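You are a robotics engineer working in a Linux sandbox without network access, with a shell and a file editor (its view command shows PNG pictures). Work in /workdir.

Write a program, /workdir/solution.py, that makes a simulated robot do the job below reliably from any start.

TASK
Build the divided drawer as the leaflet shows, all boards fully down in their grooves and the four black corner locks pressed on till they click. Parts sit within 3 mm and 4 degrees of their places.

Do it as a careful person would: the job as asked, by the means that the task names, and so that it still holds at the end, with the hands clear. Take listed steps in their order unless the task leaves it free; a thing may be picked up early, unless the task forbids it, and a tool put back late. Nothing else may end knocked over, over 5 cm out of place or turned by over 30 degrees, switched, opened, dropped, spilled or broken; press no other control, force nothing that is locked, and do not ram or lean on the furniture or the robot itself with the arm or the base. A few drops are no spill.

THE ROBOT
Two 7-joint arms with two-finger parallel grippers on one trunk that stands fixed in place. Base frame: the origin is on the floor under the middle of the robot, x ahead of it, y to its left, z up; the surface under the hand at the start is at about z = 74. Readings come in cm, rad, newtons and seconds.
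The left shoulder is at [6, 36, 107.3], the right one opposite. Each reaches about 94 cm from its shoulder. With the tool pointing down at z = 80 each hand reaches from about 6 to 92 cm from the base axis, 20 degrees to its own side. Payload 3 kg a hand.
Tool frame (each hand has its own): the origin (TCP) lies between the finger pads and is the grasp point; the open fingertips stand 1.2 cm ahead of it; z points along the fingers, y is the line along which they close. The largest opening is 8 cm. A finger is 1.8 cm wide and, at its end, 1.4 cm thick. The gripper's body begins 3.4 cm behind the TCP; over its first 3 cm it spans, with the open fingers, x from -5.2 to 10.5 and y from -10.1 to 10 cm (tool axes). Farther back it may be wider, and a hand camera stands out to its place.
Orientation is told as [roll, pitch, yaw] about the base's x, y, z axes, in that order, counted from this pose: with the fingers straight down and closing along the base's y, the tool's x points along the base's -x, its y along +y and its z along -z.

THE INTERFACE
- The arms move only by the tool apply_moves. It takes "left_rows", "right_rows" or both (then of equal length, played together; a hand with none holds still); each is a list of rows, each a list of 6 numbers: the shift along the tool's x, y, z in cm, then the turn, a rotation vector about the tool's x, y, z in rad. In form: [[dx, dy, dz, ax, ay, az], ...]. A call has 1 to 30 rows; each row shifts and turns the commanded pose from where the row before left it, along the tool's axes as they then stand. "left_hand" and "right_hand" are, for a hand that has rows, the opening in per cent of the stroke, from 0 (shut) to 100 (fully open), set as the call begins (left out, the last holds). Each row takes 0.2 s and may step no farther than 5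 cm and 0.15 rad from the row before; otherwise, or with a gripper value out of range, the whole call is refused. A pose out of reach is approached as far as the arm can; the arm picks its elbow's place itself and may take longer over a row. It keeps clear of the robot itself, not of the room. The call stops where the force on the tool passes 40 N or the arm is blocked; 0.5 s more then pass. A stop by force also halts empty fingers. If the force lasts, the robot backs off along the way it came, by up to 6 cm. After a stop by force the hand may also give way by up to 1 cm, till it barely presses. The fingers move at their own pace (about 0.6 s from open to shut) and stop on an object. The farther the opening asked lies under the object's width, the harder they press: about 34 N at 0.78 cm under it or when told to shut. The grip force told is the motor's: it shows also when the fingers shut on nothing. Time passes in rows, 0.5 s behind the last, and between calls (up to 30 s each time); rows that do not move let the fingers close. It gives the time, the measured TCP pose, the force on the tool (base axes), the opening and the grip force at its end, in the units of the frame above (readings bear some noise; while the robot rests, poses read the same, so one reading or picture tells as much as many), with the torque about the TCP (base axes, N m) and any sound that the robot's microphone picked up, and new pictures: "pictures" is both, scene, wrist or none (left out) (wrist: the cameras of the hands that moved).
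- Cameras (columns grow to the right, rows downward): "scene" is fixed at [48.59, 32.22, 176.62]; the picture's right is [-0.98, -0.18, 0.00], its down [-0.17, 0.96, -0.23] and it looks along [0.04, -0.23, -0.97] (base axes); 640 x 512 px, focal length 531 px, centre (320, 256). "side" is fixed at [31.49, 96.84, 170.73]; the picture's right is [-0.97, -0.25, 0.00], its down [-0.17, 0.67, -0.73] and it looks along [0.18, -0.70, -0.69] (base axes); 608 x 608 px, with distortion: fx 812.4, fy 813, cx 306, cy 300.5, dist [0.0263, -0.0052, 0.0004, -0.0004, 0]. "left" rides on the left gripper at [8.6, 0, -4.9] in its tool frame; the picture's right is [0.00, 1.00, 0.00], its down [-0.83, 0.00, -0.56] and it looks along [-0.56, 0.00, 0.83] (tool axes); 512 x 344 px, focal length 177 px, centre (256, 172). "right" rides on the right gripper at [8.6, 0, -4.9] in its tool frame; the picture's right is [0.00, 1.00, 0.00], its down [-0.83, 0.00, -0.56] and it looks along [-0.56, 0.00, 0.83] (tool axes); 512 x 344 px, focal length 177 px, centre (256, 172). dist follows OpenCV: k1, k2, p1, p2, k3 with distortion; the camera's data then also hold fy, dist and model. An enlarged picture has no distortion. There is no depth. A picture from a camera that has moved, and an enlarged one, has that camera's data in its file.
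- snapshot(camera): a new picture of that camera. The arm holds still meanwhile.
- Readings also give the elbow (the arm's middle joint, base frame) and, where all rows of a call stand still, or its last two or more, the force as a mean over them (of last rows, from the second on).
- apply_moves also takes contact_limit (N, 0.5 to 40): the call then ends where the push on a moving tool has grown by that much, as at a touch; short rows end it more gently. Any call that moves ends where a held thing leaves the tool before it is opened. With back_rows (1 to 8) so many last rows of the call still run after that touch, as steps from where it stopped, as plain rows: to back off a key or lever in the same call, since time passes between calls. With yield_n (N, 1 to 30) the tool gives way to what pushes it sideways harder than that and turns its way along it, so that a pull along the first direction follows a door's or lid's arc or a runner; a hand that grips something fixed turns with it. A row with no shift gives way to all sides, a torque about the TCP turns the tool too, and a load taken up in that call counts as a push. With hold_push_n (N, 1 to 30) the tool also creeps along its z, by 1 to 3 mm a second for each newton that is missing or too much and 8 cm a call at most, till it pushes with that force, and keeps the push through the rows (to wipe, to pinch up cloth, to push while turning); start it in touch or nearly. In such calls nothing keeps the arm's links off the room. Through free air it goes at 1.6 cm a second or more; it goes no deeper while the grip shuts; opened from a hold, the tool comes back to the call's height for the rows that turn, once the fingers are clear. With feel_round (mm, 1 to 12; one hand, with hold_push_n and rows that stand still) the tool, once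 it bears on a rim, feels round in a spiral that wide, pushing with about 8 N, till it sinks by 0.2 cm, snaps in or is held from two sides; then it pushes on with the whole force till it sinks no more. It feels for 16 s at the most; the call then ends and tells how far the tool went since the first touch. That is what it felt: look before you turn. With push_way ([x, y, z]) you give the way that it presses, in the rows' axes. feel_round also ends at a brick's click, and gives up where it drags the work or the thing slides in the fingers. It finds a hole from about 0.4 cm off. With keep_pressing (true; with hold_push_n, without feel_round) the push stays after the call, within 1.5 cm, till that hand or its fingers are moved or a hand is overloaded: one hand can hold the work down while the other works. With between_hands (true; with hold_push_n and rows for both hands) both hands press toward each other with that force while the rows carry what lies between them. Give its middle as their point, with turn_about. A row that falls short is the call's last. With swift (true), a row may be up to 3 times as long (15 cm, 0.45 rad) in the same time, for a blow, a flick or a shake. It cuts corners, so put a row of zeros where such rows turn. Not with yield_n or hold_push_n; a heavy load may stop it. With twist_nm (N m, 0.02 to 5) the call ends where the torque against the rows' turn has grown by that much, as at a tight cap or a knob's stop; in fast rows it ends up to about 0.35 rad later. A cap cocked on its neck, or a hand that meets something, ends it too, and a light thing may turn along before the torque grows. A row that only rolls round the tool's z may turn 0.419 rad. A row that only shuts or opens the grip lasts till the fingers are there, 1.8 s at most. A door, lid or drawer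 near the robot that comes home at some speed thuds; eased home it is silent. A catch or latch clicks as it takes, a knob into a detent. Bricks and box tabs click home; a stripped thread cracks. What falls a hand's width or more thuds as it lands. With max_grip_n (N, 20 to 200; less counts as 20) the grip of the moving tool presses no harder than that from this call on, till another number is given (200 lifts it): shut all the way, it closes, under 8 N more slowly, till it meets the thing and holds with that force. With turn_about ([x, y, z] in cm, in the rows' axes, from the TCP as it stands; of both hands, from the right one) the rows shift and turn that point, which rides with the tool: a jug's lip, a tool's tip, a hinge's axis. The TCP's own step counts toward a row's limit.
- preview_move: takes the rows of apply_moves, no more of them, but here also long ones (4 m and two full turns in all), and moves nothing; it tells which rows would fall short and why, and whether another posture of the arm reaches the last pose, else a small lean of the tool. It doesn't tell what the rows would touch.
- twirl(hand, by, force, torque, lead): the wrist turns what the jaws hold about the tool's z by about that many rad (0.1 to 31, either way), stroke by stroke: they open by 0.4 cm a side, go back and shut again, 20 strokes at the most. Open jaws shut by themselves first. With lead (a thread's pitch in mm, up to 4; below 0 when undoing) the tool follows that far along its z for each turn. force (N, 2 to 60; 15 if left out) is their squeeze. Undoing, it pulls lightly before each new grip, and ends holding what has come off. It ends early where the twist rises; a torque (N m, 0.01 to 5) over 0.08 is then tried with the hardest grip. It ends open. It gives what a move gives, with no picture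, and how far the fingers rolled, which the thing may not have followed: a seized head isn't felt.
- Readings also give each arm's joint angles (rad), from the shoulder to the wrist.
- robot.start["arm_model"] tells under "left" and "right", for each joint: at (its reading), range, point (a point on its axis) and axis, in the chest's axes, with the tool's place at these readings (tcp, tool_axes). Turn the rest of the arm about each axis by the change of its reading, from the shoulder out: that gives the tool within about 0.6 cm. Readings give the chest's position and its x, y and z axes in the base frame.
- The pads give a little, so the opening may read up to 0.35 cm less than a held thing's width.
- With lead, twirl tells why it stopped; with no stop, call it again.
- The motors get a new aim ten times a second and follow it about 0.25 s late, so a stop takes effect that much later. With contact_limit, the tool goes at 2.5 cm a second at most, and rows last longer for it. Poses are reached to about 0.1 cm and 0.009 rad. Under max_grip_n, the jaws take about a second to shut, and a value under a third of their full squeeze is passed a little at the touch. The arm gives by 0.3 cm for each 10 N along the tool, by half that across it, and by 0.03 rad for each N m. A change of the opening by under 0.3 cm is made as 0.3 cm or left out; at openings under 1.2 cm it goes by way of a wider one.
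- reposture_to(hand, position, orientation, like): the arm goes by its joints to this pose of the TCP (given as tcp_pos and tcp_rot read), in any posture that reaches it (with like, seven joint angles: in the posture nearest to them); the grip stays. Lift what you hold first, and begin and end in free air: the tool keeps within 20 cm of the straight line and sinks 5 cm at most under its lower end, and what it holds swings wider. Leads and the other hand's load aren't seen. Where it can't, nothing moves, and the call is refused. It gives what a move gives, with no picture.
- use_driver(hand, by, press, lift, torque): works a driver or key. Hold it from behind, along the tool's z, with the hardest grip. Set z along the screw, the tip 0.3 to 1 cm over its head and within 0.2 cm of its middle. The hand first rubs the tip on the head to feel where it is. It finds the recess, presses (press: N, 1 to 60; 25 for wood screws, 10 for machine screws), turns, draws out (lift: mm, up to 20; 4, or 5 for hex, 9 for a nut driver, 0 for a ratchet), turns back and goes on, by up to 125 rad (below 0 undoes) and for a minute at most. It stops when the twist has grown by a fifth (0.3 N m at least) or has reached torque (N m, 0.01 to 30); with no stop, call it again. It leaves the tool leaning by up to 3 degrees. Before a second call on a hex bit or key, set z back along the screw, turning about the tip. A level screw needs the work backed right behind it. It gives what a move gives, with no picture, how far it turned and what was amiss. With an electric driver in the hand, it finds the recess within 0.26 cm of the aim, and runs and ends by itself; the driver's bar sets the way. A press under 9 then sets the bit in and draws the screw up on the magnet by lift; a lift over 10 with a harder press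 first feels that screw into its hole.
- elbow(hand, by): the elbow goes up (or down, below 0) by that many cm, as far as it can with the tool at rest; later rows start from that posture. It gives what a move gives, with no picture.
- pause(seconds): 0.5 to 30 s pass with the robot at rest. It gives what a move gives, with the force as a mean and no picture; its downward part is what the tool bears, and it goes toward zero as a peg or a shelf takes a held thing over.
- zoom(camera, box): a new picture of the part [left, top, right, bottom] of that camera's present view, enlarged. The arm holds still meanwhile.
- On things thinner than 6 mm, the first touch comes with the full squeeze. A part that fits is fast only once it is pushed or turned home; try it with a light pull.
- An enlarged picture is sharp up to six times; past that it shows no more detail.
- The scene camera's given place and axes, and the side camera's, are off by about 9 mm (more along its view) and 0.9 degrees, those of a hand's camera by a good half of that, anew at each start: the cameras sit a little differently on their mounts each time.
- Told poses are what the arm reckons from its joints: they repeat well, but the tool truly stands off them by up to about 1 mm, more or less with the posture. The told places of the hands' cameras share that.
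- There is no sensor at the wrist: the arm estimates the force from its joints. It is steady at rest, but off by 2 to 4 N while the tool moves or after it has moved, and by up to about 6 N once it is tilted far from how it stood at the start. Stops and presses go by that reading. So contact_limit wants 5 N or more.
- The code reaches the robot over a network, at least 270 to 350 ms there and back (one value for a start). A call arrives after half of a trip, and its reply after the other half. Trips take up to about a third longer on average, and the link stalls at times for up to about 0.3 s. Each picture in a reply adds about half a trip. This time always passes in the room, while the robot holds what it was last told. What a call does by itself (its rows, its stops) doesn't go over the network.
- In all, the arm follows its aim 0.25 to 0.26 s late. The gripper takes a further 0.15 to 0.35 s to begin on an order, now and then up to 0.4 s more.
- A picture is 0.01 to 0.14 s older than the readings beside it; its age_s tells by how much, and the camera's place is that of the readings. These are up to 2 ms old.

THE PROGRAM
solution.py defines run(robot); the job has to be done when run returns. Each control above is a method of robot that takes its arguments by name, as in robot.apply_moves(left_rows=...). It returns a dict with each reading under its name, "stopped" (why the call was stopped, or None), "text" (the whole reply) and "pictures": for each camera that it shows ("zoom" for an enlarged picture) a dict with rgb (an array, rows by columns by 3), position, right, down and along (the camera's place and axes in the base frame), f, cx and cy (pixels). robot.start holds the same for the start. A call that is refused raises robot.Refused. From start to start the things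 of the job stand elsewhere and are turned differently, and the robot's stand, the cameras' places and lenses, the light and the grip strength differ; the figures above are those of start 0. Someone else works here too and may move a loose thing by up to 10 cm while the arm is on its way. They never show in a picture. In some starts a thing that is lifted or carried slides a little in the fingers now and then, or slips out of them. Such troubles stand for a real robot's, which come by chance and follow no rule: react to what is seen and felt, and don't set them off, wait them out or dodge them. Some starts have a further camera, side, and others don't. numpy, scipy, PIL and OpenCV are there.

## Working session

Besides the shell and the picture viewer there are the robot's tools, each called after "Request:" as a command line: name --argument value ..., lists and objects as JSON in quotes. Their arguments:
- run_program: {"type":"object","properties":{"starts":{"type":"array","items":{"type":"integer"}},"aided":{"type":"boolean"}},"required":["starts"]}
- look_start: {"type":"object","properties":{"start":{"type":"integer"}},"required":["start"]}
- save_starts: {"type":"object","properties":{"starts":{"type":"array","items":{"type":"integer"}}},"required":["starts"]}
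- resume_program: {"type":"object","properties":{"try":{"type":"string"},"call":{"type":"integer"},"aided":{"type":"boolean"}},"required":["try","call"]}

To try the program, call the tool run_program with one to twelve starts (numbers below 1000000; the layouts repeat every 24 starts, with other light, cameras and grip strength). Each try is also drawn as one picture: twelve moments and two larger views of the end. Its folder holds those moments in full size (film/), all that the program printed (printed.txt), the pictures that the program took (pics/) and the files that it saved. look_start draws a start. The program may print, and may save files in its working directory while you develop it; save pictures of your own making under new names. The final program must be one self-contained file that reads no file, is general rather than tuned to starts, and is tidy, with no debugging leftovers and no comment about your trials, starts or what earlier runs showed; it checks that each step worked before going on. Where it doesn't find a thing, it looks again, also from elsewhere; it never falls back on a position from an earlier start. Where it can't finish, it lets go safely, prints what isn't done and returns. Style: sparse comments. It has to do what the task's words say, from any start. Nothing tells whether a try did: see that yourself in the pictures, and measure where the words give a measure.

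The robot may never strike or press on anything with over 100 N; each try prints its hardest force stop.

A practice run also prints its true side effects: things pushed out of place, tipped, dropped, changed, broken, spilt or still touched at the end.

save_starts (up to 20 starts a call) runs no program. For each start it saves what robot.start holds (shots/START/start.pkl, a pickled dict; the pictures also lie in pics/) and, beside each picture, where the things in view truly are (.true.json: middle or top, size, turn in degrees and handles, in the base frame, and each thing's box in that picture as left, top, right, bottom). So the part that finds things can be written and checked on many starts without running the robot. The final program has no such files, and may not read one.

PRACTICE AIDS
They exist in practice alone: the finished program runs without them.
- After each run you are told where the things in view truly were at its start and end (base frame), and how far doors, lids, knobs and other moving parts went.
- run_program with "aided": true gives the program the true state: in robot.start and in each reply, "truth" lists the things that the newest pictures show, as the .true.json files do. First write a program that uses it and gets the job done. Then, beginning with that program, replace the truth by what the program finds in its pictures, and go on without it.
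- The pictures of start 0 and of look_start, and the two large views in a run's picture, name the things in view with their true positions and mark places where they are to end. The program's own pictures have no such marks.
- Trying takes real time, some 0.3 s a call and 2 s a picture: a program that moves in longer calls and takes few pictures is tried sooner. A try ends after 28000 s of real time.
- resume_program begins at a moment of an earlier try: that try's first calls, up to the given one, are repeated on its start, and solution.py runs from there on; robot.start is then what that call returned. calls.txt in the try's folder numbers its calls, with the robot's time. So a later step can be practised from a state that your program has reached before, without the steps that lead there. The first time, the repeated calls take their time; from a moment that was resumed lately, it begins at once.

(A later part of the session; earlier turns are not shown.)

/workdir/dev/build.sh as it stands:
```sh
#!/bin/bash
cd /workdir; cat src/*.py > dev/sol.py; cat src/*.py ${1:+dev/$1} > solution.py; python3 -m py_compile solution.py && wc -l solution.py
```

```bash
cd /workdir; cat src/f_boards.py
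```

```text
# ---------------------------------------------------------------- boards

GRIP_DEPTH, FINGER_ROOM = 0.6, 1.3
HOVER = STUD_TOP + 0.5


def board_ends(kind):
    return [(kind.length / 2, 0, 0), (-kind.length / 2, 0, 0)]


def board_holds(kind):
    """The tool's poses in a board's frame, as (cost, pose). Offsets count from the board's middle toward the camera."""
    return [(1.2 * rank + 2 * abs(tilt - 0.33), planar(0, 0, 0, end) @ tool_pose((-offset, 0, kind.height - GRIP_DEPTH), 0, tilt))
            for end in (0, np.pi) for rank, offset in enumerate(kind.holds) for tilt in (0.33, 0.45, 0.15, -0.2)]


class Carry:
    """A way to bring a board from a stand to a pose."""

    def __init__(self, arm, stand, board, hold, goal, cost):
        self.arm, self.stand, self.board, self.hold, self.goal = arm, stand, board, hold, goal
        self.opening = None
        self.pick, self.put = stand.T @ board[1] @ hold, goal @ hold
        self.cost = (cost + arm.strain(self.pick, raised(self.pick, 8)) + arm.strain(self.put, raised(self.put, 8))
                     + 0.5 * arm.parked + (not arm.lens.quality) + 0.01 * apart(self.pick, self.put, (0, 0, 0))
                     + 0.1 * abs(sum(arm.roll(self.pick)) - sum(arm.roll(self.put))))

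    def weigh_room(self, bench):
        """Adds to the cost where the hand has little room, and chooses the fingers' opening."""
        kind = self.board[0]
        rest = bench.things(self.stand) + [Body(self.stand.without(self.board), self.stand.T)]
        for self.opening in (kind.thickness + FINGER_ROOM, kind.thickness + 0.7):
            beside = clearance(apply(self.pick, fingers(self.opening).skin()), rest)
            if beside > 0.25:
                break
        above = min(clearance(apply(T, PALM.skin()), bench.things()) for T in (self.pick, self.put))
        skin = np.r_[PALM.skin(), apply(inv(self.hold), kind.shape.skin())]
        if beside < -0.3 or above < 0.1 or bench.route(self.arm, self.pick, self.put, skin)[0] < 0.1:
            self.cost = np.inf
        self.cost += 8 * max(0, 0.2 - beside) + 8 * max(0, 0.45 - above)


def cheapest(plans, weigh):
    """The plan that costs least once weigh has added to its cost, or None."""
    best = None
    for plan in sorted(plans, key=lambda p: p.cost):
        if plan.cost >= (np.inf if best is None else best.cost):
            break
        weigh(plan)
        if plan.cost < (np.inf if best is None else best.cost):
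            best = plan
    return best


def easiest_carry(bench, sources, goals):
    """The best way for one of the (stand, board) pairs to one of the goals, or None."""
    return cheapest((Carry(arm, stand, board, hold, goal, cost) for arm in bench.arms for stand, board in sources
                     for goal in goals for cost, hold in board_holds(board[0])), lambda carry: carry.weigh_room(bench))


def grip_board(bench, carry):
    """Shuts the fingers on a board, if it stands where known. Returns its pose in the tool frame, or None."""
    arm, stand, (kind, slot) = carry.arm, carry.stand, carry.board
    bench.ready(arm)
    bench.travel(arm, raised(stand.T @ slot @ carry.hold, 7), carry.opening)
    views = [arm.look()]
    if not bench.track(arm, stand, views):
        return None
    body = Body(kind.shape, stand.level() @ slot, [0.3, 0.1, 0.05, 0.001, 0.001, 0.005])
    fit(views, [body], [Body(stand.without(carry.board), stand.T)])
    pick = body.T @ carry.hold
    arm.move(raised(pick, 3.0), step=2.0)
    arm.align(raised(pick, 3.0), np.eye(4), 16, (0.15, 0.1))
    if not arm.lower(arm.T[2, 3] - pick[2, 3], 0.5, guard=9):
        arm.move(opening=0)
        if abs(arm.gap - kind.thickness + 0.05) < 0.25:
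            held = apply(inv(arm.T), body.T[:3, 3])
            return pose(inv(carry.hold)[:3, :3], held * (1, 0, 1))
        arm.release(carry.opening)
    arm.lower(-6, 2.0)
    return None


def slide_drawer(bench, pull):
    """Slides the drawer by its front till it stands that far forward of its first place."""
    drawer, front = bench.drawer, bench.drawer.parts[0]
    for _ in range(5):
        shift = planar(-pull - apply(inv(drawer.home), drawer.T[:3, 3])[0], 0)
        if abs(shift[0, 3]) < 1:
            return
        carry = easiest_carry(bench, [(drawer, front)], [drawer.T @ shift @ front[1]])
        if carry is None:
            break
        if grip_board(bench, carry) is not None:
            arm, before = carry.arm, carry.arm.T
            arm.move(shifted(before, drawer.level()[:3, :3] @ shift[:3, 3]), step=0.4, guard=25)
            arm.release(FRONT.thickness + FINGER_ROOM)
            drawer.T = shifted(drawer.T, (arm.T - before)[:3, 3] * (1, 1, 0))
            arm.lower(-7, 1.5)
            bench.track(arm, drawer, [arm.look()])
            return
    raise Trouble("the drawer can't be slid along")


def with_room(bench, plan, easy):
    """Plans a step; if it costs more than easy, tries whether it goes better with the drawer slid a little."""
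    drawer, best = bench.drawer, plan()
    if best is not None and best.cost < easy or not drawer.parts:
        return best
    here, least, chosen = drawer.T, np.inf if best is None else best.cost - 2, None
    for pull in (0.0, 2.0, 3.0, 4.0, -2.0, -4.0):
        shift = -pull - apply(inv(drawer.home), here[:3, 3])[0]
        drawer.T = here @ planar(shift, 0)
        if abs(shift) > 1 and clearance(apply(drawer.T, drawer.shape.skin()), bench.things(drawer)) > 0.1:
            trial = plan()
            if trial is not None and trial.cost + 0.2 * abs(pull) < least:
                least, chosen = trial.cost + 0.2 * abs(pull), pull
    drawer.T = here
    if chosen is None:
        return best
    slide_drawer(bench, chosen)
    return plan()


def board_guesses(views, shape, known):
    """Fits a held board in several ways, about its point of grip. Yields (merit, pose)."""
    way = abs(np.diff(shape.edges, axis=1)[:, 0])
    sides, ends = (Shape(shape.edges[keep], shape.boxes) for keep in (way[:, 0] > 1, (way[:, 0] < 1) & (way[:, 1] > 0.1)))

    def merit(T):
        on_ends = [m.support(max(0.8, m.view.f / 600)) for m in mark(views, [Body(ends, T)])]
        on_ends = np.concatenate(on_ends + [np.zeros(0)])
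        return agreement(mark(views, [Body(sides, T)])) + 0.5 * (on_ends - 0.4).sum() / (len(on_ends) + 4)

    steady = Body(shape, known, [0.15, 0.1, 0.05, 0.003, 0.004, 0.005])
    fit(views, [steady], reach=(0.2, 0.15, 0.1, 0.06, 0.05, 0.04))
    yield merit(steady.T) + 0.06, steady.T
    for pitch, drop in ((0, 0), (0.15, 0), (-0.15, 0), (0, 0.8)):
        line = Body(sides, known @ twist([0, 0, -drop, 0, pitch, 0]), [0.001, 0.1, 0.3, 0.003, 0.2, 0.005])
        fit(views, [line], reach=(0.25, 0.2, 0.12, 0.08, 0.05, 0.04))
        for guess in [line.T] + search(views, ends, [line.T], (span(2.5, 0.05), [0], [0]), 0.08, 2):
            body = Body(shape, guess, [0.3, 0.1, 0.1, 0.003, 0.05, 0.005])
            fit(views, [body], reach=(0.1, 0.06, 0.05, 0.04))
            yield merit(body.T) - 0.03 * np.linalg.norm(body.T[:3, 3] - known[:3, 3]), body.T


def gauge_board(arm, views):
    """Measures how a board sits in the fingers. Returns how it has moved in them, in its own frame."""
    load, shapes = arm.load, [arm.load.kind.shape]
    eye = apply(inv(arm.T @ load.T), views[0].T[:3, 3])[1]
    if abs(eye) > load.kind.thickness / 2:  # a face shows, so its foot may make the outline
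        edges = shapes[0].edges.copy()
        edges[(abs(edges[:, 1, 0] - edges[:, 0, 0]) > 1) & (edges[:, 0, 1] * eye > 0), :, 2] = 0.15
        shapes.append(Shape(edges, shapes[0].boxes))
    grip = planar(*apply(inv(load.T), (0, 0, 0.3)))
    found = [guess for shape in shapes for guess in board_guesses(views, shape.at(inv(grip)), arm.T @ load.T @ grip)]
    before, load.T = load.T, inv(arm.T) @ max(found, key=lambda f: f[0])[1] @ inv(grip)
    return inv(before) @ load.T


def close_views(arm):
    kind = arm.load.kind
    top = apply(arm.load.T, [(x, 0, kind.height) for x in span(kind.length / 2 + 1.2, 0.4)])
    return arm.look_closely(apply(arm.T, top[top[:, 0] > 1.5]), 2.5)


def way_in(kind, low):
    """A board's poses, from over the rim to well inside its grooves, against its seat but with heights over the table."""
    if kind is FRONT:  # the dovetails guide it from outside only
        return [planar(0, 0.13, HOVER), planar(0, 0.13, RIM - 1.1)], planar(0, 0.04)
    corner = planar(low * kind.length / 2, 0)
    slanted = corner @ twist([0, 0, 0, 0, low * 0.05, 0]) @ inv(corner)
    # The low end enters first and goes to the back of its groove, which leaves all the play to the other end.
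    way = [planar(-0.15 * low, 0, z) @ slanted for z in (HOVER, RIM - 0.7, RIM - 0.7)] + [planar(0.12 * low, 0, RIM - 0.7) @ slanted] * 2
    return way + [planar(0.12 * low, 0, RIM - 0.8), planar(0, 0, RIM - 1.2)], np.eye(4)


def insert_board(bench, arm, seat):
    """Lowers the held board into its grooves and lets it go."""
    drawer, kind = bench.drawer, arm.load.kind
    ends, bias, caught = board_ends(kind), 0.0, 0
    for _ in range(10):
        bench.travel(arm, drawer.T @ levelled(seat, HOVER) @ inv(arm.load.T))
        views = close_views(arm)
        gauge_board(arm, views)
        if not bench.track(arm, drawer, views):
            continue
        place, hold = drawer.level() @ levelled(seat, 0) @ planar(bias, 0), inv(arm.load.T)
        if apart(arm.T @ arm.load.T, raised(place, HOVER), ends) > 1.0:
            continue
        low = caught or max((-1, 1), key=lambda end: arm.slack(place @ way_in(kind, end)[0][0] @ hold))
        way, inside = way_in(kind, low)
        arm.align(place @ way[0] @ hold, arm.load.T, kind.length, (0.04 if kind is FRONT else 0.06, 0.08))
        stopped = arm.move(*(place @ T @ hold for T in way[1:]), step=0.3, guard=7)
        slip = gauge_board(arm, close_views(arm))[2, 0]
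        if not stopped and abs(slip) < 0.035:
            arm.move(*(raised(place @ inside @ hold, z) for z in (RIM - 2.1, seat[2, 3] - 0.6)), step=0.4, guard=9)
            if apply(arm.T @ arm.load.T, ends)[:, 2].max() - place[2, 3] < RIM - 2:
                arm.lower(-0.1, 0.2)
                arm.release(kind.thickness + FINGER_ROOM)
                return
        elif abs(slip) > 0.02 and kind is not FRONT:
            caught = np.sign(slip)
            bias = np.clip(bias - 0.1 * caught, -0.3, 0.3)
        arm.lower(apply(arm.T @ arm.load.T, ends)[:, 2].min() - place[2, 3] - HOVER - 0.5, 1.0)
    raise Trouble(f"the {kind.name} doesn't go into its grooves")


def inspect_board(bench, arm, kind, seat):
    """Looks from the side at a board that was let go in its grooves. Returns its pose in the drawer."""
    drawer, above = bench.drawer, raised(arm.T, 7)
    choices = [(arm.strain(above @ planar(0, y)) - 0.2 * abs(y), above @ planar(0, y)) for y in (-11, 11, -7, 7)]
    aside = bench.first_free(arm, sorted((c for c in choices if np.isfinite(c[0])), key=lambda c: c[0]))
    arm.move(above, above if aside is None else aside, step=2.0)
    views = [arm.look()]
    drawer.T = home_in(views, drawer.shape, drawer.T, [Body(kind.shape, drawer.T @ seat)], within=0.3)[1]
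    frames = [drawer.T @ raised(seat, 2.8) @ twist([0, 0, 0, 0, a, 0]) for a in span(0.3, 0.02)]
    found = []
    for guess in [drawer.T @ seat] + search(views, kind.shape, frames, (span(0.45, 0.15), [0], span(2.7, 0.15)), 0.15, 3):
        body = Body(kind.shape, guess, [0.1, 0.04, 0.2, 0.005, 0.015, 0.003])
        score = fit(views, [body], [drawer], reach=(0.2, 0.15, 0.1, 0.06))
        down = apply(inv(drawer.T @ seat) @ body.T, board_ends(kind))[:, 2].max() < 0.55
        found.append((score + 0.12 * down, seat if down else inv(drawer.T) @ body.T))
    score, T = max(found, key=lambda f: f[0])
    if score < 0.45 * arm.lens.quality:
        raise Lost(f"the {kind.name} isn't in its grooves")
    return T


def recover(bench, arm, carry):
    carry.stand.add(*carry.board)


def build(bench, kind, seat):
    drawer = bench.drawer
    sources = [(holder, board) for holder in bench.holders for board in holder.parts if board[0] is kind]
    seats = [seat, seat @ planar(0, 0, 0, np.pi)][:1 + kind.reversible]
    for _ in range(8):
        carry = with_room(bench, lambda: easiest_carry(bench, sources, [drawer.T @ T for T in seats]), 6)
        if carry is None:
            raise Trouble(f"no hand can bring the {kind.name} to its place")
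        arm, place = carry.arm, min(seats, key=lambda T: apart(drawer.T @ T, carry.goal, (10, 0, 0)))
        held = grip_board(bench, carry)
        if held is None:
            continue
        arm.load = Load(kind, held, arm.T)
        carry.stand.remove(carry.board)
        try:
            arm.lower(-2.5 if carry.stand is not drawer else -6.0, 0.8)
            insert_board(bench, arm, place)
        except Lost:
            recover(bench, arm, carry)
            sources = [(carry.stand, carry.stand.parts[-1])]
            continue
        drawer.add(kind, inspect_board(bench, arm, kind, place))
        if drawer.parts[-1][1] is place:
            return
        sources = [(drawer, drawer.parts[-1])]
    raise Trouble(f"the {kind.name} doesn't get fully down")
```

```bash
cd /workdir; cat src/g_locks.py src/h_run.py dev/hook.py
```

```text
# ---------------------------------------------------------------- locks

LOCK_OPENING, EASY_FETCH = 3.8, 14
LOCK_TILTS = (-0.2, 0.0, 0.2, 0.35, 0.5, 0.6, 0.7, 0.8)


def table_like(colour):
    """Tells for colours, given as shares of the table's, whether they may be the table in light or shade."""
    bright = colour.mean(-1)
    return (np.ptp(colour, axis=-1) < 0.22 * bright + 0.03) & (bright > 0.3) & (bright < 1.45)


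def dark_spots(bench, view):
    """Places on the table that may be locks, the likeliest first."""
    centre, axis = bench.drawer.T[:2, 3], span(55, 0.25)
    grid = np.stack(np.meshgrid(centre[0] + axis, centre[1] + axis, [TABLE + 0.65], indexing="ij"), -1)[:, :, 0]
    colour = view.sample(view.project(grid)[0], view.rgb) / bench.table(view)
    bright, bare = colour.mean(-1), view.bare(grid, bench.stands() + bench.leaflets)
    plain = table_like(colour) & bare
    dx, dy = np.meshgrid(span(2.75, 0.25), span(2.75, 0.25))
    radius, sector = np.hypot(dx, dy), np.arctan2(dy, dx) // (np.pi / 4) % 8

    def mean(values, where):
        return cv2.filter2D(np.float32(values), -1, np.float32(where / where.sum()))

    core, ring = (radius > 0.4) & (radius < 1.0), (radius > 1.7) & (radius < 2.7)
    beside = [(mean(bright * bare, ring & (sector == k)) + 0.1) / (mean(bare, ring & (sector == k)) + 0.1) for k in range(8)]
    darkness = 1 - mean(bright, core) / np.maximum(np.sort(beside, axis=0)[1], 0.05)
    score = darkness * (mean(plain, ring) / (mean(bare, ring) + 0.1)) ** 2
    score *= (mean(bare, core) > 0.4) & (mean(np.ptp(colour, axis=-1), core) < 0.15) & (grid[..., 0] > 20)
    score /= 1 + (np.linalg.norm(grid[..., :2] - centre, axis=-1) / 55) ** 4
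    peaks = (score >= ndimage.maximum_filter(score, 11)) & (score > 0.08)
    return grid[peaks][np.argsort(-score[peaks])] - 0.65 * UP


def fit_lock(bench, views, place, within):
    """Fits a lock that stands near a place. Returns how sure that is, and the lock."""
    view, others = views[-1], bench.stands() + bench.leaflets
    T = search([view], LOCK.shape, [planar(*place)], (span(within, 0.15), span(within, 0.15), [0]), 0.15)[0]
    lock = Body(LOCK.shape, T, [0.5, 0.5, 0.02, 0.002, 0.002, 0.002])
    score = fit(views, [lock], others, reach=(0.3, 0.2, 0.15, 0.1))
    lock.sigma = None
    circle = np.array([(np.cos(a), np.sin(a), 0) for a in np.arange(24) * np.pi / 12])
    inside, outside = (apply(lock.T, circle * radius + 0.65 * UP) for radius in (0.8, 2.2))
    inside, outside = inside[view.bare(inside, others)], outside[view.bare(outside, others)]
    if min(len(inside), len(outside)) < 6:
        return 0.0, lock
    inside, outside = (view.sample(view.project(p)[0], view.rgb) + 1.0 for p in (inside, outside))
    colour = np.percentile(inside, 40, axis=0) / np.percentile(outside, 70, axis=0)
    return score * (colour.mean() < 0.72) * (np.ptp(colour) < 0.25), lock


def views_round_drawer(bench):
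    yield bench.clear_scene()
    for y, x in itertools.product((-26, 0, 26), (16, -14)):
        place = apply(bench.drawer.T, (x, y, 0))
        for arm in bench.nearest_arms(place):
            bench.ready(arm)
            view = bench.overlook(arm, place[None], 36)
            if view is not None:
                yield view
                break


def find_locks(bench, wanted):
    """Finds the locks that still lie about. Returns the pictures that were taken."""
    bench.locks, pictures = [], []
    for view in views_round_drawer(bench):
        pictures.append(view)
        spots = [p for p in dark_spots(bench, view) if np.linalg.norm(view.T[:3, 3] - p) < 0.35 * view.f
                 and sum(np.linalg.norm(p - miss) < 1.5 for miss in bench.misses) < 3]
        for spot in spots[:12 if view.camera == "scene" else 6]:
            if all(np.linalg.norm(spot - other.T[:3, 3]) > 1.8 for other in bench.locks):
                score, lock = fit_lock(bench, [zoom(bench.robot, view, spot + 0.65 * UP, 5.0)], spot, 1.0)
                if score > 0.3 and all(apart(lock.T, other.T, (0, 0, 0)) > 2 for other in bench.locks):
                    bench.locks.append(lock)
                if len(bench.locks) == wanted:
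                    return pictures
    if not bench.locks:
        raise Trouble("a lock isn't to be seen")
    return pictures


def clutter(bench, pictures, centre):
    """Points low over the table round a place that no picture shows to be free."""
    points = np.array(list(itertools.product(centre[0] + span(15, 1), centre[1] + span(15, 1), TABLE + np.array([1.0, 3.0, 5.0]))))
    free, seen = np.zeros((2, len(points)), bool)
    for view in pictures:
        known = view.bare(points, bench.things())
        colour = view.sample(view.project(points)[0], cv2.blur(view.rgb, (3, 3))) / bench.table(view)
        free |= known & (np.ptp(colour, axis=1) < 0.3 * colour.mean(1) + 0.05)
        seen |= known
    return points[seen & ~free]


def lock_hold(yaw, tilt):
    """The tool in a lock's frame, with the fingertips just clear of what the lock stands on."""
    T = tool_pose((0, 0, 0.75), yaw, tilt)
    return shifted(T, -T[:3, 2] * (1.2 * np.cos(tilt) + 0.9 * abs(np.sin(tilt)) - 0.58) / np.cos(tilt))


def easiest_hold(bench, arm, place, tilt, lock=None, litter=(), sight=None):
    """The best way for a hand to stand at a lock's place at this tilt, as (cost, tool pose)."""
    options = []
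    for yaw in np.arange(48) * np.pi / 24:
        T = planar(*place) @ lock_hold(yaw, tilt)
        cost = arm.strain(T, raised(T, 6)) + 0.1 * abs(arm.roll(T)[1])
        options.append((cost + (0 if sight is None else 2 - 2 * arm.sees(raised(T, 1.5), sight)), T))
    best, hand = (np.inf, None), fingers(LOCK_OPENING)
    for cost, T in sorted(options, key=lambda option: option[0]):
        if cost >= best[0]:
            break
        room = clearance(apply(T, PALM.skin()), bench.things(lock))
        room = min(room, 0.3 + clearance(apply(T, hand.skin()), bench.things(lock if sight is None else bench.drawer)))
        cost += 3 * max(0, 1.2 - room) + 15 * max(0, 0.5 - room) if room > 0.1 else np.inf
        if len(litter):
            cost += 2 * max(0, 1.5 - clearance(litter, [Body(PALM + hand, T)]))
        if cost < best[0]:
            best = cost, T
    return best


def free_spots(bench, pictures):
    """Bare places of the table near the drawer."""
    spots = []
    for x, y in itertools.product(span(20, 2), span(22, 2)):
        patch = apply(bench.drawer.T, [(x + dx, y + dy, 0.05) for dx in span(2.5, 1.25) for dy in span(2.5, 1.25)])
        if clearance(patch + UP * 0.3, bench.things()) > 0.3 and any(
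                table_like(view.sample(view.project(patch)[0], view.rgb) / bench.table(view)).all()
                and view.bare(patch, bench.things()).all() for view in pictures):
            spots.append(np.r_[patch[:, :2].mean(0), TABLE])
    return spots


def stud_hold(bench, arm, stud, tilt):
    sight = apply(bench.drawer.T, [(x, y, RIM) for x in span(11, 2.75) for y in span(14, 3.5) if np.hypot(x - stud[0], y - stud[1]) < 16])
    return easiest_hold(bench, arm, apply(bench.drawer.T, (*stud, RIM)), tilt, sight=sight)


class Fetch:
    """A way to bring a lock to a stud. With no stud it is set down, to be taken up in another way."""

    def __init__(self, cost, arm, lock, grasp, put, stud=None):
        self.cost, self.arm, self.lock, self.grasp, self.put, self.stud = cost, arm, lock, grasp, put, stud


def easiest_fetch(bench, pictures, studs):
    """The best way to get on with the stud that is hardest to reach, or None."""
    ways = list(itertools.product(bench.arms, LOCK_TILTS))
    litter = {lock: clutter(bench, pictures, lock.T[:3, 3]) for lock in bench.locks}
    grasps = {(way, lock): easiest_hold(bench, way[0], lock.T[:3, 3], way[1], lock, litter[lock])
              for way in ways for lock in bench.locks}
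    puts = {(way, stud): stud_hold(bench, way[0], stud, way[1]) for way in ways for stud in studs}
    effort = {(arm, tilt): 2 * abs(tilt - 0.2) + 0.5 * arm.parked + (not arm.lens.quality) for arm, tilt in ways}

    def relays(stud):
        second = min(ways, key=lambda way: puts[way, stud][0] + effort[way])
        spots = sorted(free_spots(bench, pictures), key=lambda p: max(np.linalg.norm(a.shoulder - p) for a in bench.arms))
        for spot in spots[:6]:
            onward = puts[second, stud][0] + easiest_hold(bench, second[0], spot, second[1])[0]
            for first in ways:
                lock = min(bench.locks, key=lambda other: grasps[first, other][0])
                cost, grasp = grasps[first, lock]
                if np.isfinite(cost + onward):
                    down, put = easiest_hold(bench, first[0], spot, first[1], lock)
                    yield Fetch(cost + down + onward + effort[first] + 3, first[0], lock, grasp, put)

    for stud in sorted(studs, key=lambda s: -min(puts[way, s][0] for way in ways)):
        direct = (Fetch(grasps[way, lock][0] + puts[way, stud][0] + effort[way], way[0], lock, grasps[way, lock][1],
                        puts[way, stud][1], stud) for way in ways for lock in bench.locks)
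        best = min(direct, key=lambda fetch: fetch.cost)
        if best.cost > EASY_FETCH:
            best = min([best, *relays(stud)], key=lambda fetch: fetch.cost)
        if np.isfinite(best.cost):
            return best
    return None


def take_lock(bench, arm, lock, grasp):
    """Picks a lock up, if it still lies where it was seen."""
    bench.ready(arm)
    rim, screens = apply(lock.T, LOCK.shape.edges[:16, 0]), bench.stands() + bench.leaflets
    above, found = raised(grasp, 6), lock
    if hidden(rim, (above @ arm.eye.T)[:3, 3], screens).any():
        above = bench.lookout(arm, rim, 20, sum(arm.roll(grasp)), screens)
    if above is not None:
        bench.travel(arm, above, LOCK_OPENING)
        score, found = fit_lock(bench, arm.look_closely(rim, 3.0), lock.T[:3, 3], 1.2)
        if score < 0.45 * arm.lens.quality:
            return False
    grasp = shifted(grasp, found.T[:3, 3] - lock.T[:3, 3])
    if apart(arm.T, raised(grasp, 6), np.eye(3) * 10) > 2.5:
        bench.travel(arm, raised(grasp, 6), LOCK_OPENING)
    arm.move(raised(grasp, 2.2), step=1.5)
    arm.align(raised(grasp, 2.2), np.eye(4), 0, (0.06, 0.1))
    if not arm.lower(arm.T[2, 3] - grasp[2, 3], 0.4, guard=8):
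        held = inv(arm.T) @ planar(*found.T[:3, 3], sum(arm.roll(arm.T)))
        arm.move(opening=0)
        if abs(arm.gap - LOCK.thickness + 0.15) < 0.3:
            arm.load = Load(LOCK, shifted(held, (0, -held[1, 3], 0)), arm.T)
            bench.locks.remove(lock)
            arm.lower(-2, 1.0)
            return True
        arm.release(LOCK_OPENING)
    arm.lower(-6, 2.0)
    return False


def set_down(bench, arm, put):
    bench.travel(arm, raised(put, 2.5))
    arm.lower(3.0, 0.4, guard=7)
    bench.locks.append(Body(LOCK.shape, levelled(arm.T @ arm.load.T, TABLE)))
    arm.release(LOCK_OPENING)
    arm.lower(-6, 2.0)


def gauge_lock(arm, views):
    """Measures whether the lock has slid in the fingers."""
    known = arm.T @ arm.load.T
    found = []
    for guess in [known] + search(views, LOCK.shape, [known], (span(0.8, 0.1), [0], span(0.8, 0.1)), 0.1, 2):
        body = Body(LOCK.shape, guess, [0.05, 0.03, 0.05, 0.002, 0.05, 0.002])
        score = fit(views, [body], reach=(0.15, 0.12, 0.08, 0.06))
        found.append((score - 0.15 * apart(body.T, known, (0, 0, 0)), body.T[:3, 3]))
    slide = max(found, key=lambda f: f[0])[1] - known[:3, 3]
    if np.linalg.norm(slide) > 0.15:
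        arm.load.T = inv(arm.T) @ shifted(known, slide)


def press_lock(bench, arm, stud, put):
    """Presses the held lock onto a stud. Tells whether it clicked; if not, it is still held."""
    drawer, rise = bench.drawer, STUD_TOP - RIM + 0.7
    seat = planar(*stud, RIM, heading(put @ arm.load.T) - heading(drawer.T))
    presses = 0
    for _ in range(6):
        bench.travel(arm, raised(drawer.T @ seat @ inv(arm.load.T), rise))
        views = arm.look_closely(apply(drawer.T, [(*stud, RIM + 1)]), 2.0)
        gauge_lock(arm, views)
        if not bench.track(arm, drawer, views):
            continue
        goal = drawer.level() @ seat @ inv(arm.load.T)
        arm.align(raised(goal, rise), arm.load.T, 0, (0.05, 0.05))
        arm.sounds = ""
        arm.lower(rise + 0.2, 0.25, guard=8)
        for _ in range(10):
            if "snap" in arm.sounds or arm.force[2] > 35 or arm.lower(0.25, 0.15):
                break
        arm.lower(-0.03 * max(arm.force[2], 0), 0.3)
        if "snap" in arm.sounds:
            arm.release(LOCK_OPENING)
            arm.lower(-5, 1.5)
            drawer.add(LOCK, planar(*stud, RIM))
            return True
        arm.lower(arm.T[2, 3] - goal[2, 3] - rise, 0.5)
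        presses += 1
        if presses == 2:
            break
    return False


def fit_locks(bench):
    studs = list(STUDS)
    for _ in range(20):
        if not bench.locks:
            pictures = find_locks(bench, len(studs))
        fetch = with_room(bench, lambda: easiest_fetch(bench, pictures, studs), EASY_FETCH)
        if fetch is None:
            raise Trouble("no hand can bring a lock to its stud")
        arm = fetch.arm
        try:
            if not take_lock(bench, arm, fetch.lock, fetch.grasp):
                bench.misses.append(fetch.lock.T[:3, 3])
                bench.locks = []
            elif fetch.stud is None:
                set_down(bench, arm, fetch.put)
            elif press_lock(bench, arm, fetch.stud, fetch.put):
                studs.remove(fetch.stud)
            else:
                set_down(bench, arm, arm.load.origin)
        except Lost:
            arm.release(LOCK_OPENING)
            bench.locks = []
        if not studs:
            return
    raise Trouble("the locks don't click onto their studs")


# ---------------------------------------------------------------- the job

def put_back(bench, arm):
    """Brings what a hand holds to where it was taken, and lets it go on touching."""
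    opening = arm.load.kind.thickness + FINGER_ROOM
    bench.travel(arm, raised(arm.load.origin, 3))
    arm.lower(3.5, 0.4, guard=7)
    arm.release(opening)
    arm.lower(-7, 1.5)


def run(robot):
    bench = Bench(robot)
    try:
        bench.survey()
        for kind, seat in SEATS:
            build(bench, kind, seat)
        slide_drawer(bench, 0.0)
        fit_locks(bench)
        slide_drawer(bench, 0.0)
    except (Trouble, robot.Refused) as trouble:
        missing = Counter([kind.name for kind, _ in SEATS] + [LOCK.name] * len(STUDS))
        missing -= Counter(kind.name for kind, _ in bench.drawer.parts)
        print(f"Not done: {trouble}. Parts not fitted: {dict(missing)}")
    for arm in sorted(bench.arms, key=lambda a: a.load is None):
        try:
            if arm.load:
                put_back(bench, arm)
            bench.park(arm)
        except (Trouble, robot.Refused) as trouble:
            print(f"The {arm.side} hand isn't clear: {trouble}")


# ======================= dev hooks
import pickle, time, traceback, functools
from PIL import Image
np.set_printoptions(precision=3, suppress=True, linewidth=200)
_LOG = []; _N = [0]; _B = [None]; _T0 = time.process_time(); _CALLS = [0]
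_F = open('trace.txt', 'w')
def _p(*a): print(f'[{_CALLS[0]} {time.process_time()-_T0:.0f}]', *a, file=_F, flush=True)
def _xy(T): return f'({T[0,3]:.2f},{T[1,3]:.2f},{T[2,3]:.2f},{np.degrees(heading(T)):.2f})'
def _draw(view, bodies, k=1):
    im = np.ascontiguousarray(cv2.resize(view.rgb, None, fx=k, fy=k, interpolation=cv2.INTER_CUBIC))
    for m in mark([view], bodies):
        uv = m.place()[0]; s = m.support(max(0.8, view.f / 600))
        for p, w in zip(uv, s):
            cv2.circle(im, (int(round((p[0] + .5) * k * 16 - 8)), int(round((p[1] + .5) * k * 16 - 8))), 16, (0, 255, 0) if w > .4 else (255, 0, 0), -1, cv2.LINE_AA, 4)
    return im
def _save(tag, views, bodies):
    ims = [_draw(v, bodies) for v in views]; h = max(i.shape[0] for i in ims)
    Image.fromarray(np.hstack([np.pad(i, ((0, h - i.shape[0]), (0, 0), (0, 0))) for i in ims])).save(f'd{_N[0]:03d}_{tag}.jpg', quality=88)
    _p('pic', _N[0], tag); _N[0] += 1
def _wrap(owner, name, after=None, before=None):
    f = owner[name] if isinstance(owner, dict) else getattr(owner, name)
    def g(*a, **k):
        pre = before(*a, **k) if before else None
        r = f(*a, **k)
        if after:
            try: after(r, pre, *a, **k)
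            except Exception: traceback.print_exc()
        return r
    if isinstance(owner, dict): owner[name] = g
    else: setattr(owner, name, g)
_G = globals()
class _Rob:
    def __init__(s, r): s.r = r; s.start = r.start; s.Refused = r.Refused
    def __getattr__(s, n):
        def f(**k):
            _CALLS[0] += 1
            r = getattr(s.r, n)(**k)
            for c, p in (r.get('pictures') or {}).items():
                _LOG.append(dict(p, cam=k.get('camera', c), call=_CALLS[0], tool={a.side: (a.T.copy(), a.gap, a.lens.T.copy(), a.load and a.load.T.copy()) for a in _B[0].arms},
                                 stands=[x.T for x in [_B[0].drawer, *_B[0].holders]], slens=_B[0].lens.T.copy(), truth=r.get('truth')))
            h = [l for l in r.get('text', '').splitlines() if l.startswith('heard')]
            if (r.get('stopped') and 'as was asked' not in r['stopped']) or h: _p('  !', n, r.get('stopped'), h, {x: r[x] for x in r if 'wrist_force' in x and x.split('_')[0] + '_rows' in k})
            return r
        return f
_wrap(Bench, '__init__', lambda r, p, s, robot: _B.__setitem__(0, s))
def _held(arm): return arm.held()
_wrap(Bench, 'find', lambda r, p, s, st, views=(): _p('find', st.name, _xy(st.T)))
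_wrap(Bench, 'find_leaflets', lambda r, p, s, v: (_p('leaflets', [_xy(b.T) for b in s.leaflets]), _save('survey', v[:3], s.things())))
_wrap(Bench, 'ready', lambda r, p, s, arm: r and (_p('ready', arm.side, len(r), round(arm.lens.quality, 2), untwist(arm.lens.T), _xy(s.drawer.T)), _save('cal', r, s.stands())))
def _tr(r, p, s, arm, st, views):
    _p('track', st.name, r, untwist(inv(p) @ st.T), round(agreement(mark(views, [st], _held(arm) + s.stands(st))) / arm.lens.quality, 2)); _save('track', views, s.stands() + _held(arm))
_wrap(Bench, 'track', _tr, lambda s, arm, st, views: st.T.copy())
_AL = [None]
def _miss(s):
    goal, held, L, lst = _AL[0]; e = apply(inv(goal @ held) @ s.T @ held, [(L / 2, 0, 0), (-L / 2, 0, 0)]) - [(L / 2, 0, 0), (-L / 2, 0, 0)]
    lst.append('%d/%d,%d' % tuple(np.rint(100 * np.array([e[0, 0], e[0, 1], e[1, 1]]))))
def _a0(s, goal, held, L, tol): _AL[0] = (goal, held, L, []); _miss(s)
def _a1(r, p, s, *a): _p('align', round(r, 2), ' '.join(_AL[0][3]), 'slack', round(s.slack(s.T), 1)); _AL[0] = None
_wrap(Arm, 'align', _a1, _a0)
def _mv(r, p, s, *a, **k):
    if _AL[0]: _miss(s)
    if k.get('guard') or k.get('step') == 0.15: _p('guarded', round(a[-1][2, 3] - p[2, 3], 2), 'went', (s.T[:3, 3] - p[:3, 3]), 'z', s.T[2, 3], 'F', s.force, 'gap', s.gap, 'STOP' if r else '')
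_wrap(Arm, 'move', _mv, lambda s, *a, **k: s.T.copy())
0 and _wrap(Arm, 'lower', lambda r, p, s, by, step, guard=None: guard and _p('lower', round(by, 2), 'went', (s.T[:3, 3] - p[:3, 3]), 'z', s.T[2, 3], 'F', s.force, 'gap', s.gap), lambda s, *a, **k: s.T.copy())
def _gb0(b, c): _p('PLAN', c.board[0].name, c.arm.side, c.stand.name, 'slot', c.board[1][:2, 3], 'hold', c.hold[:3, 3], 'tilt', round(float(np.arcsin(c.hold[2, 0])), 2), 'camx', round(c.hold[0, 0]), 'slack', round(c.arm.slack(c.pick), 1), round(c.arm.slack(c.put), 1), 'cost', round(c.cost, 1))
_wrap(_G, 'grip_board', lambda r, p, b, c: _p('grip', None if r is None else r[:3, 3], 'gap', c.arm.gap), _gb0)
_wrap(_G, 'slide_drawer', lambda r, p, b, pull: _p('slid', pull, untwist(inv(b.drawer.home) @ b.drawer.T)))
def _ib(r, p, b, arm, kind, seat):
    _p('INSPECT', kind.name, 'down' if r is seat else untwist(inv(seat) @ r)); _save('inspect', [_LV[0]], [b.drawer, Body(kind.shape, b.drawer.T @ r)])
_LV = [None]
_wrap(Arm, 'look', lambda r, p, s: _LV.__setitem__(0, r))
_wrap(_G, 'inspect_board', _ib)
def _ga(r, p, arm, views):
    r = apart(r, np.eye(4), [(13, 0, 0), (-13, 0, 0)])
    _p('gauge', round(r, 3), untwist(inv(p) @ arm.load.T), round(agreement(mark(views, _held(arm))), 2), 'gap', arm.gap)
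    if r > .3: _save('gauge', views, _held(arm))
_wrap(_G, 'gauge_board', _ga, lambda arm, views: arm.load.T.copy())
def _fl(r, p, b, views, place, within):
    _p('fit_lock', np.array(place), round(r[0], 2), _xy(r[1].T)); _save('lock', views, [r[1]])
_wrap(_G, 'fit_lock', _fl)
_wrap(_G, 'dark_spots', lambda r, p, b, v: _p('spots', v.camera, r[:10, :2].round(1).tolist()))
_wrap(_G, 'easiest_fetch', lambda r, p, *a: _p('PLAN lock', *((r.arm.side, _xy(r.lock.T), 'grasp', _xy(r.grasp), 'tilt', round(float(np.arcsin(r.grasp[2, 0])), 2), 'stud', r.stud, _xy(r.put), 'slack', round(r.arm.slack(r.grasp), 1), round(r.arm.slack(r.put), 1), 'cost', round(r.cost, 1)) if r else ('none',))))
_wrap(_G, 'take_lock', lambda r, p, b, arm, *a: _p('take_lock', r, arm.gap))
_wrap(_G, 'press_lock', lambda r, p, b, arm, *a: _p('press_lock', r))
def _gl(r, p, arm, views):
    d = untwist(inv(p) @ arm.load.T)[:3]; _p('gauge_lock', d, round(agreement(mark(views, _held(arm))), 2), 'gap', arm.gap)
_wrap(_G, 'gauge_lock', _gl, lambda arm, views: arm.load.T.copy())
def _truth(c):
    tr = _LOG[-1]['truth']; tr = tr['things'] if isinstance(tr, dict) else tr or []
    for t in tr:
        if np.linalg.norm(np.array(t['centre'][:2]) - c[:2]) < 14 and 'holder' not in t['name']: _p('   truth', t['name'], t['centre'], 'yaw', t['yaw'], 'tilt', t['tilt'], t['foot_top_z'])
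def _rec0(b, arm, carry):
    c = (arm.T @ inv(carry.hold))[:3, 3]; _p('SLIPPED', carry.board[0].name, 'board at', c, 'from', (carry.stand.T @ carry.board[1])[:3, 3])
    pts = np.array([[c[0] + a, c[1] + e, TABLE] for a in (-14, 14) for e in (-14, 14)]); y = sum(arm.roll(arm.T))
    arm.lower(-8, 3)
    for dy in (1.5, -1.5, 0):
        T = b.lookout(arm, pts, 30, y + dy * 1.0)
        if T is not None: b.travel(arm, T); _save('slip', [arm.look()], b.stands())
    _truth(c); _save('slip', [b.clear_scene()], b.stands())
_wrap(_G, 'recover', None, _rec0)
_run = run
def run(robot):
    try: _run(_Rob(robot))
    except Exception: traceback.print_exc(file=__import__('sys').stdout)
    pickle.dump(_LOG, open('log.pkl', 'wb'))
    _p('END')
```

```bash
cd /workdir; dev/build.sh; cat dev/t22.py; echo ------; cat dev/t15.py; echo ------; cat dev/lg.py; echo -----; cat dev/plan.py; echo ----; cat dev/show.py; ls dev
```

```text
1559 solution.py
exec(open('/workdir/dev/lg.py').read())
L=pickle.load(open('runs/018_start1/log.pkl','rb'))
print([(p['call'],p['cam']) for p in L])
D=true_world(1)[0]; G=planar(63.13,4.34,74,np.radians(-.16)); print(D[:3,3])
for ids in ([1,2,3,4],[6,7,8,9]):
    lens=Lens(.6,.015); vs=[]
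    for i in ids:
        v=lview(L[i])[0]; v.lens=lens; vs.append(v)
    for guess in (G,G@planar(2.4,0,0,np.pi)):
        lens.T=np.eye(4)
        print('single',[(round(s,2),untwist(inv(D)@T).round(2)[[0,1,2,5]].tolist()) for s,T in (home_in([v],BASE,guess,within=3.0,depth=1.8) for v in vs)])
        body=Body(BASE,guess,[3,3,.1,.002,.002,.1]); q=calibrate(vs,body,lens)
        print(round(q,2),untwist(lens.T),untwist(inv(D)@body.T),[round(home_in([v],BASE,body.T)[0],2) for v in vs])
------
exec(open('/workdir/dev/lg.py').read())
K={'drawer front':FRONT,'drawer back':BACK,'long divider':LONG,'short divider':SHORT}
for run in sys.argv[1:]:
  log=pickle.load(open(f'/workdir/runs/{run}/log.pkl','rb')); first=None; out=[]
  for i,p in enumerate(log[:-1]):
    if p['cam']=='scene': continue
    if p['tool'][p['cam']][3] is None: first=None; continue
    if log[i+1]['cam']!=p['cam'] or log[i+1]['f']<=p['f'] or not p['truth']: continue
    v,T,ld=lview(p); z=lview(log[i+1])[0]
    tr=p['truth']['things'] if isinstance(p['truth'],dict) else p['truth']
    t=min(tr,key=lambda t:np.linalg.norm(np.array(t['centre'])-T[:3,3])+10*(t['foot_top_z'][1]<T[2,3]-.5))
    if t['name'] not in K: continue
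    kind=K[t['name']]
    if first is None:
        first=ld; arm=O(); arm.load=Load(kind,ld,None); out.append('\n  '+kind.name[:8])
    arm.T=T; d=gauge_board(arm,[v,z]); B=T@arm.load.T
    tp=np.degrees(np.arcsin((t['foot_top_z'][1]-t['foot_top_z'][0]-kind.height*np.cos(np.radians(t['tilt'])))/kind.length))
    e=apply(inv(B),t['centre'])-(0,0,kind.height/2)
    out.append(f"{p['call']}:{abs(np.degrees(np.arcsin(B[2,0]))):.1f}/{tp:.1f}({e[0]:.1f},{e[2]:.1f})")
  print(run,' '.join(out).replace('-0.0','0').replace('0.0','0'))
------
exec(open('/workdir/dev/vt.py').read())
def lview(p):
    L=Lens(.6,.015)
    if p['cam']=='scene':
        L.T=p['slens']; return View(p,L),None,None
    T,gap,lT,ld=p['tool'][p['cam']]; L.T=lT
    return View(p,L,[Body(fingers(gap,0.12)+Shape(boxes=[[(-3.0,-10,-9),(3.0,10,-3.6)]]),T)]),T,ld
class O: pass
-----
MAIN=False; exec(open("/workdir/dev/t11.py").read())
MAIN="plan.py" in sys.argv[0]
LF=pickle.load(open('dev/lf.pkl','rb'))
def world(s):
    r=O(); r.start=pickle.load(open(f'shots/{s}/start.pkl','rb')); b=Bench(r); b.drawer.T=true_world(s)[0]; holders(b,s); D=b.drawer.T; b.drawer.home=D.copy()
    for h,y in zip(b.holders,(25,-25)):
        if h.T is None: h.T=D@planar(0,y)
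    b.leaflets=[Body(LEAFLET,levelled(LF[s][1][0],74) if LF[s][1] else D@planar(32,0))]
    T=layout(s)[2]
    b.true_locks=[Body(LOCK.shape,planar(*t['centre'][:2],74)) for t in T if t['name']=='corner lock']
    b.valves=np.array([apply(D,(x+dx,y+dy,z)) for x in (10.5,18) for y in (-42,-48) for dx in (-1.3,0,1.3) for dy in (-1.7,0,1.7) for z in (1,3,5)])
    for a in b.arms: a.lens.quality=.7; a.parked=True
    return b
def clutter(bench,pictures,centre): return bench.valves
def free_spots(bench, pictures):
    spots=[]
    for x, y in itertools.product(span(20, 2), span(22, 2)):
        patch = apply(bench.drawer.T, [(x + dx, y + dy, 0.05) for dx in span(2.5, 1.25) for dy in span(2.5, 1.25)])
        if clearance(patch + UP * 0.3, bench.things()) > 0.3: spots.append(np.r_[patch[:, :2].mean(0), TABLE])
    return spots
def use(b,arm):
    for a in b.arms: a.parked=a is not arm
out=[]
def slide_drawer(b,pull):
    out.append(f'SLIDE{pull}'); b.drawer.T=b.drawer.home@planar(-pull,0)
if MAIN:
  for s in eval(sys.argv[1]):
    b=world(s); out=[]; t0=time.time()
    for kind,seat in SEATS:
        sources = [(holder, board) for holder in b.holders for board in holder.parts if board[0] is kind]
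        seats = [seat, seat @ planar(0, 0, 0, np.pi)][:1 + kind.reversible]
        c = with_room(b, lambda: easiest_carry(b, sources, [b.drawer.T @ T for T in seats]), 6)
        if c:
            use(b,c.arm); hold=c.hold; holder,board=c.stand,c.board
            off=-hold[0,3]*np.sign(-hold[0,0]); 
            out.append(f"{c.arm.side[0]}{off:.1f}/{np.arcsin(abs(hold[2,0]))*np.sign(hold[2,0]):.2f}({min(c.arm.slack(c.pick),c.arm.slack(c.put)):.0f})")
        else:
            out.append('FAIL-'+kind.name); holder,board=sources[0]
        holder.remove(board); b.drawer.add(kind,seat)
    print(s,' '.join(out)); b.drawer.T=b.drawer.home.copy()
    b.locks=list(b.true_locks); studs=list(STUDS); out=[]
    for _ in range(8):
        if not studs: break
        f=with_room(b,lambda: easiest_fetch(b,[],studs),EASY_FETCH)
        if f is None: out.append('FAIL %s %s'%([apply(inv(b.drawer.T),l.T[:3,3])[:2].round().tolist() for l in b.locks],studs)); break
        arm,lock,grasp,stud,put=f.arm,f.lock,f.grasp,f.stud,f.put
        use(b,arm); b.locks.remove(lock)
        out.append(f"{arm.side[0]}{apply(inv(b.drawer.T),lock.T[:3,3])[:2].round().astype(int).tolist()}>{'relay' if stud is None else STUDS.index(stud)} t{np.arcsin(grasp[2,0]):.2f}({arm.slack(grasp):.1f},{arm.slack(put):.1f}) c{f.cost:.0f}")
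        if stud is None: b.locks.append(Body(LOCK.shape,levelled(put@inv(grasp)@lock.T,74)))
        else: studs.remove(stud); b.drawer.add(LOCK,planar(*stud,RIM))
    print('   ',' '.join(out),round(time.time()-t0),flush=True)
----
import sys,glob
from PIL import Image
ims=[Image.open(glob.glob(f'{sys.argv[1]}/d{int(i):03d}_*')[0]) for i in sys.argv[2].split(',')]
k=float(sys.argv[3]) if len(sys.argv)>3 else 1
W=max(i.width for i in ims); cols=max(1,int(1600/k)//W); rows=[ims[i:i+cols] for i in range(0,len(ims),cols)]
im=Image.new('RGB',(W*min(cols,len(ims)),sum(max(i.height for i in r) for r in rows))); y=0
for r in rows:
    for j,i in enumerate(r): im.paste(i,(j*W,y))
    y+=max(i.height for i in r)
im.resize((int(im.width*k),int(im.height*k)),Image.LANCZOS).save('pics/a.png')
build.sh
cal.pkl
e1.py
e2.py
e3.py
e4.py
e5.py
e6.py
hook.py
hook_palm.py
layouts.py
lf.pkl
lg.py
lib0.py
mont.py
plan.out
plan.py
reach.py
show.py
sol.py
t1.py
t10.py
t11.py
t12.py
t13.py
t14.py
t15.py
t16.py
t17.py
t18.py
t19.py
t2.py
t20.py
t21.py
t22.py
t3.py
t4.py
t5.py
t6.py
t7.py
t8.py
t9.py
tr.py
vt.py
```

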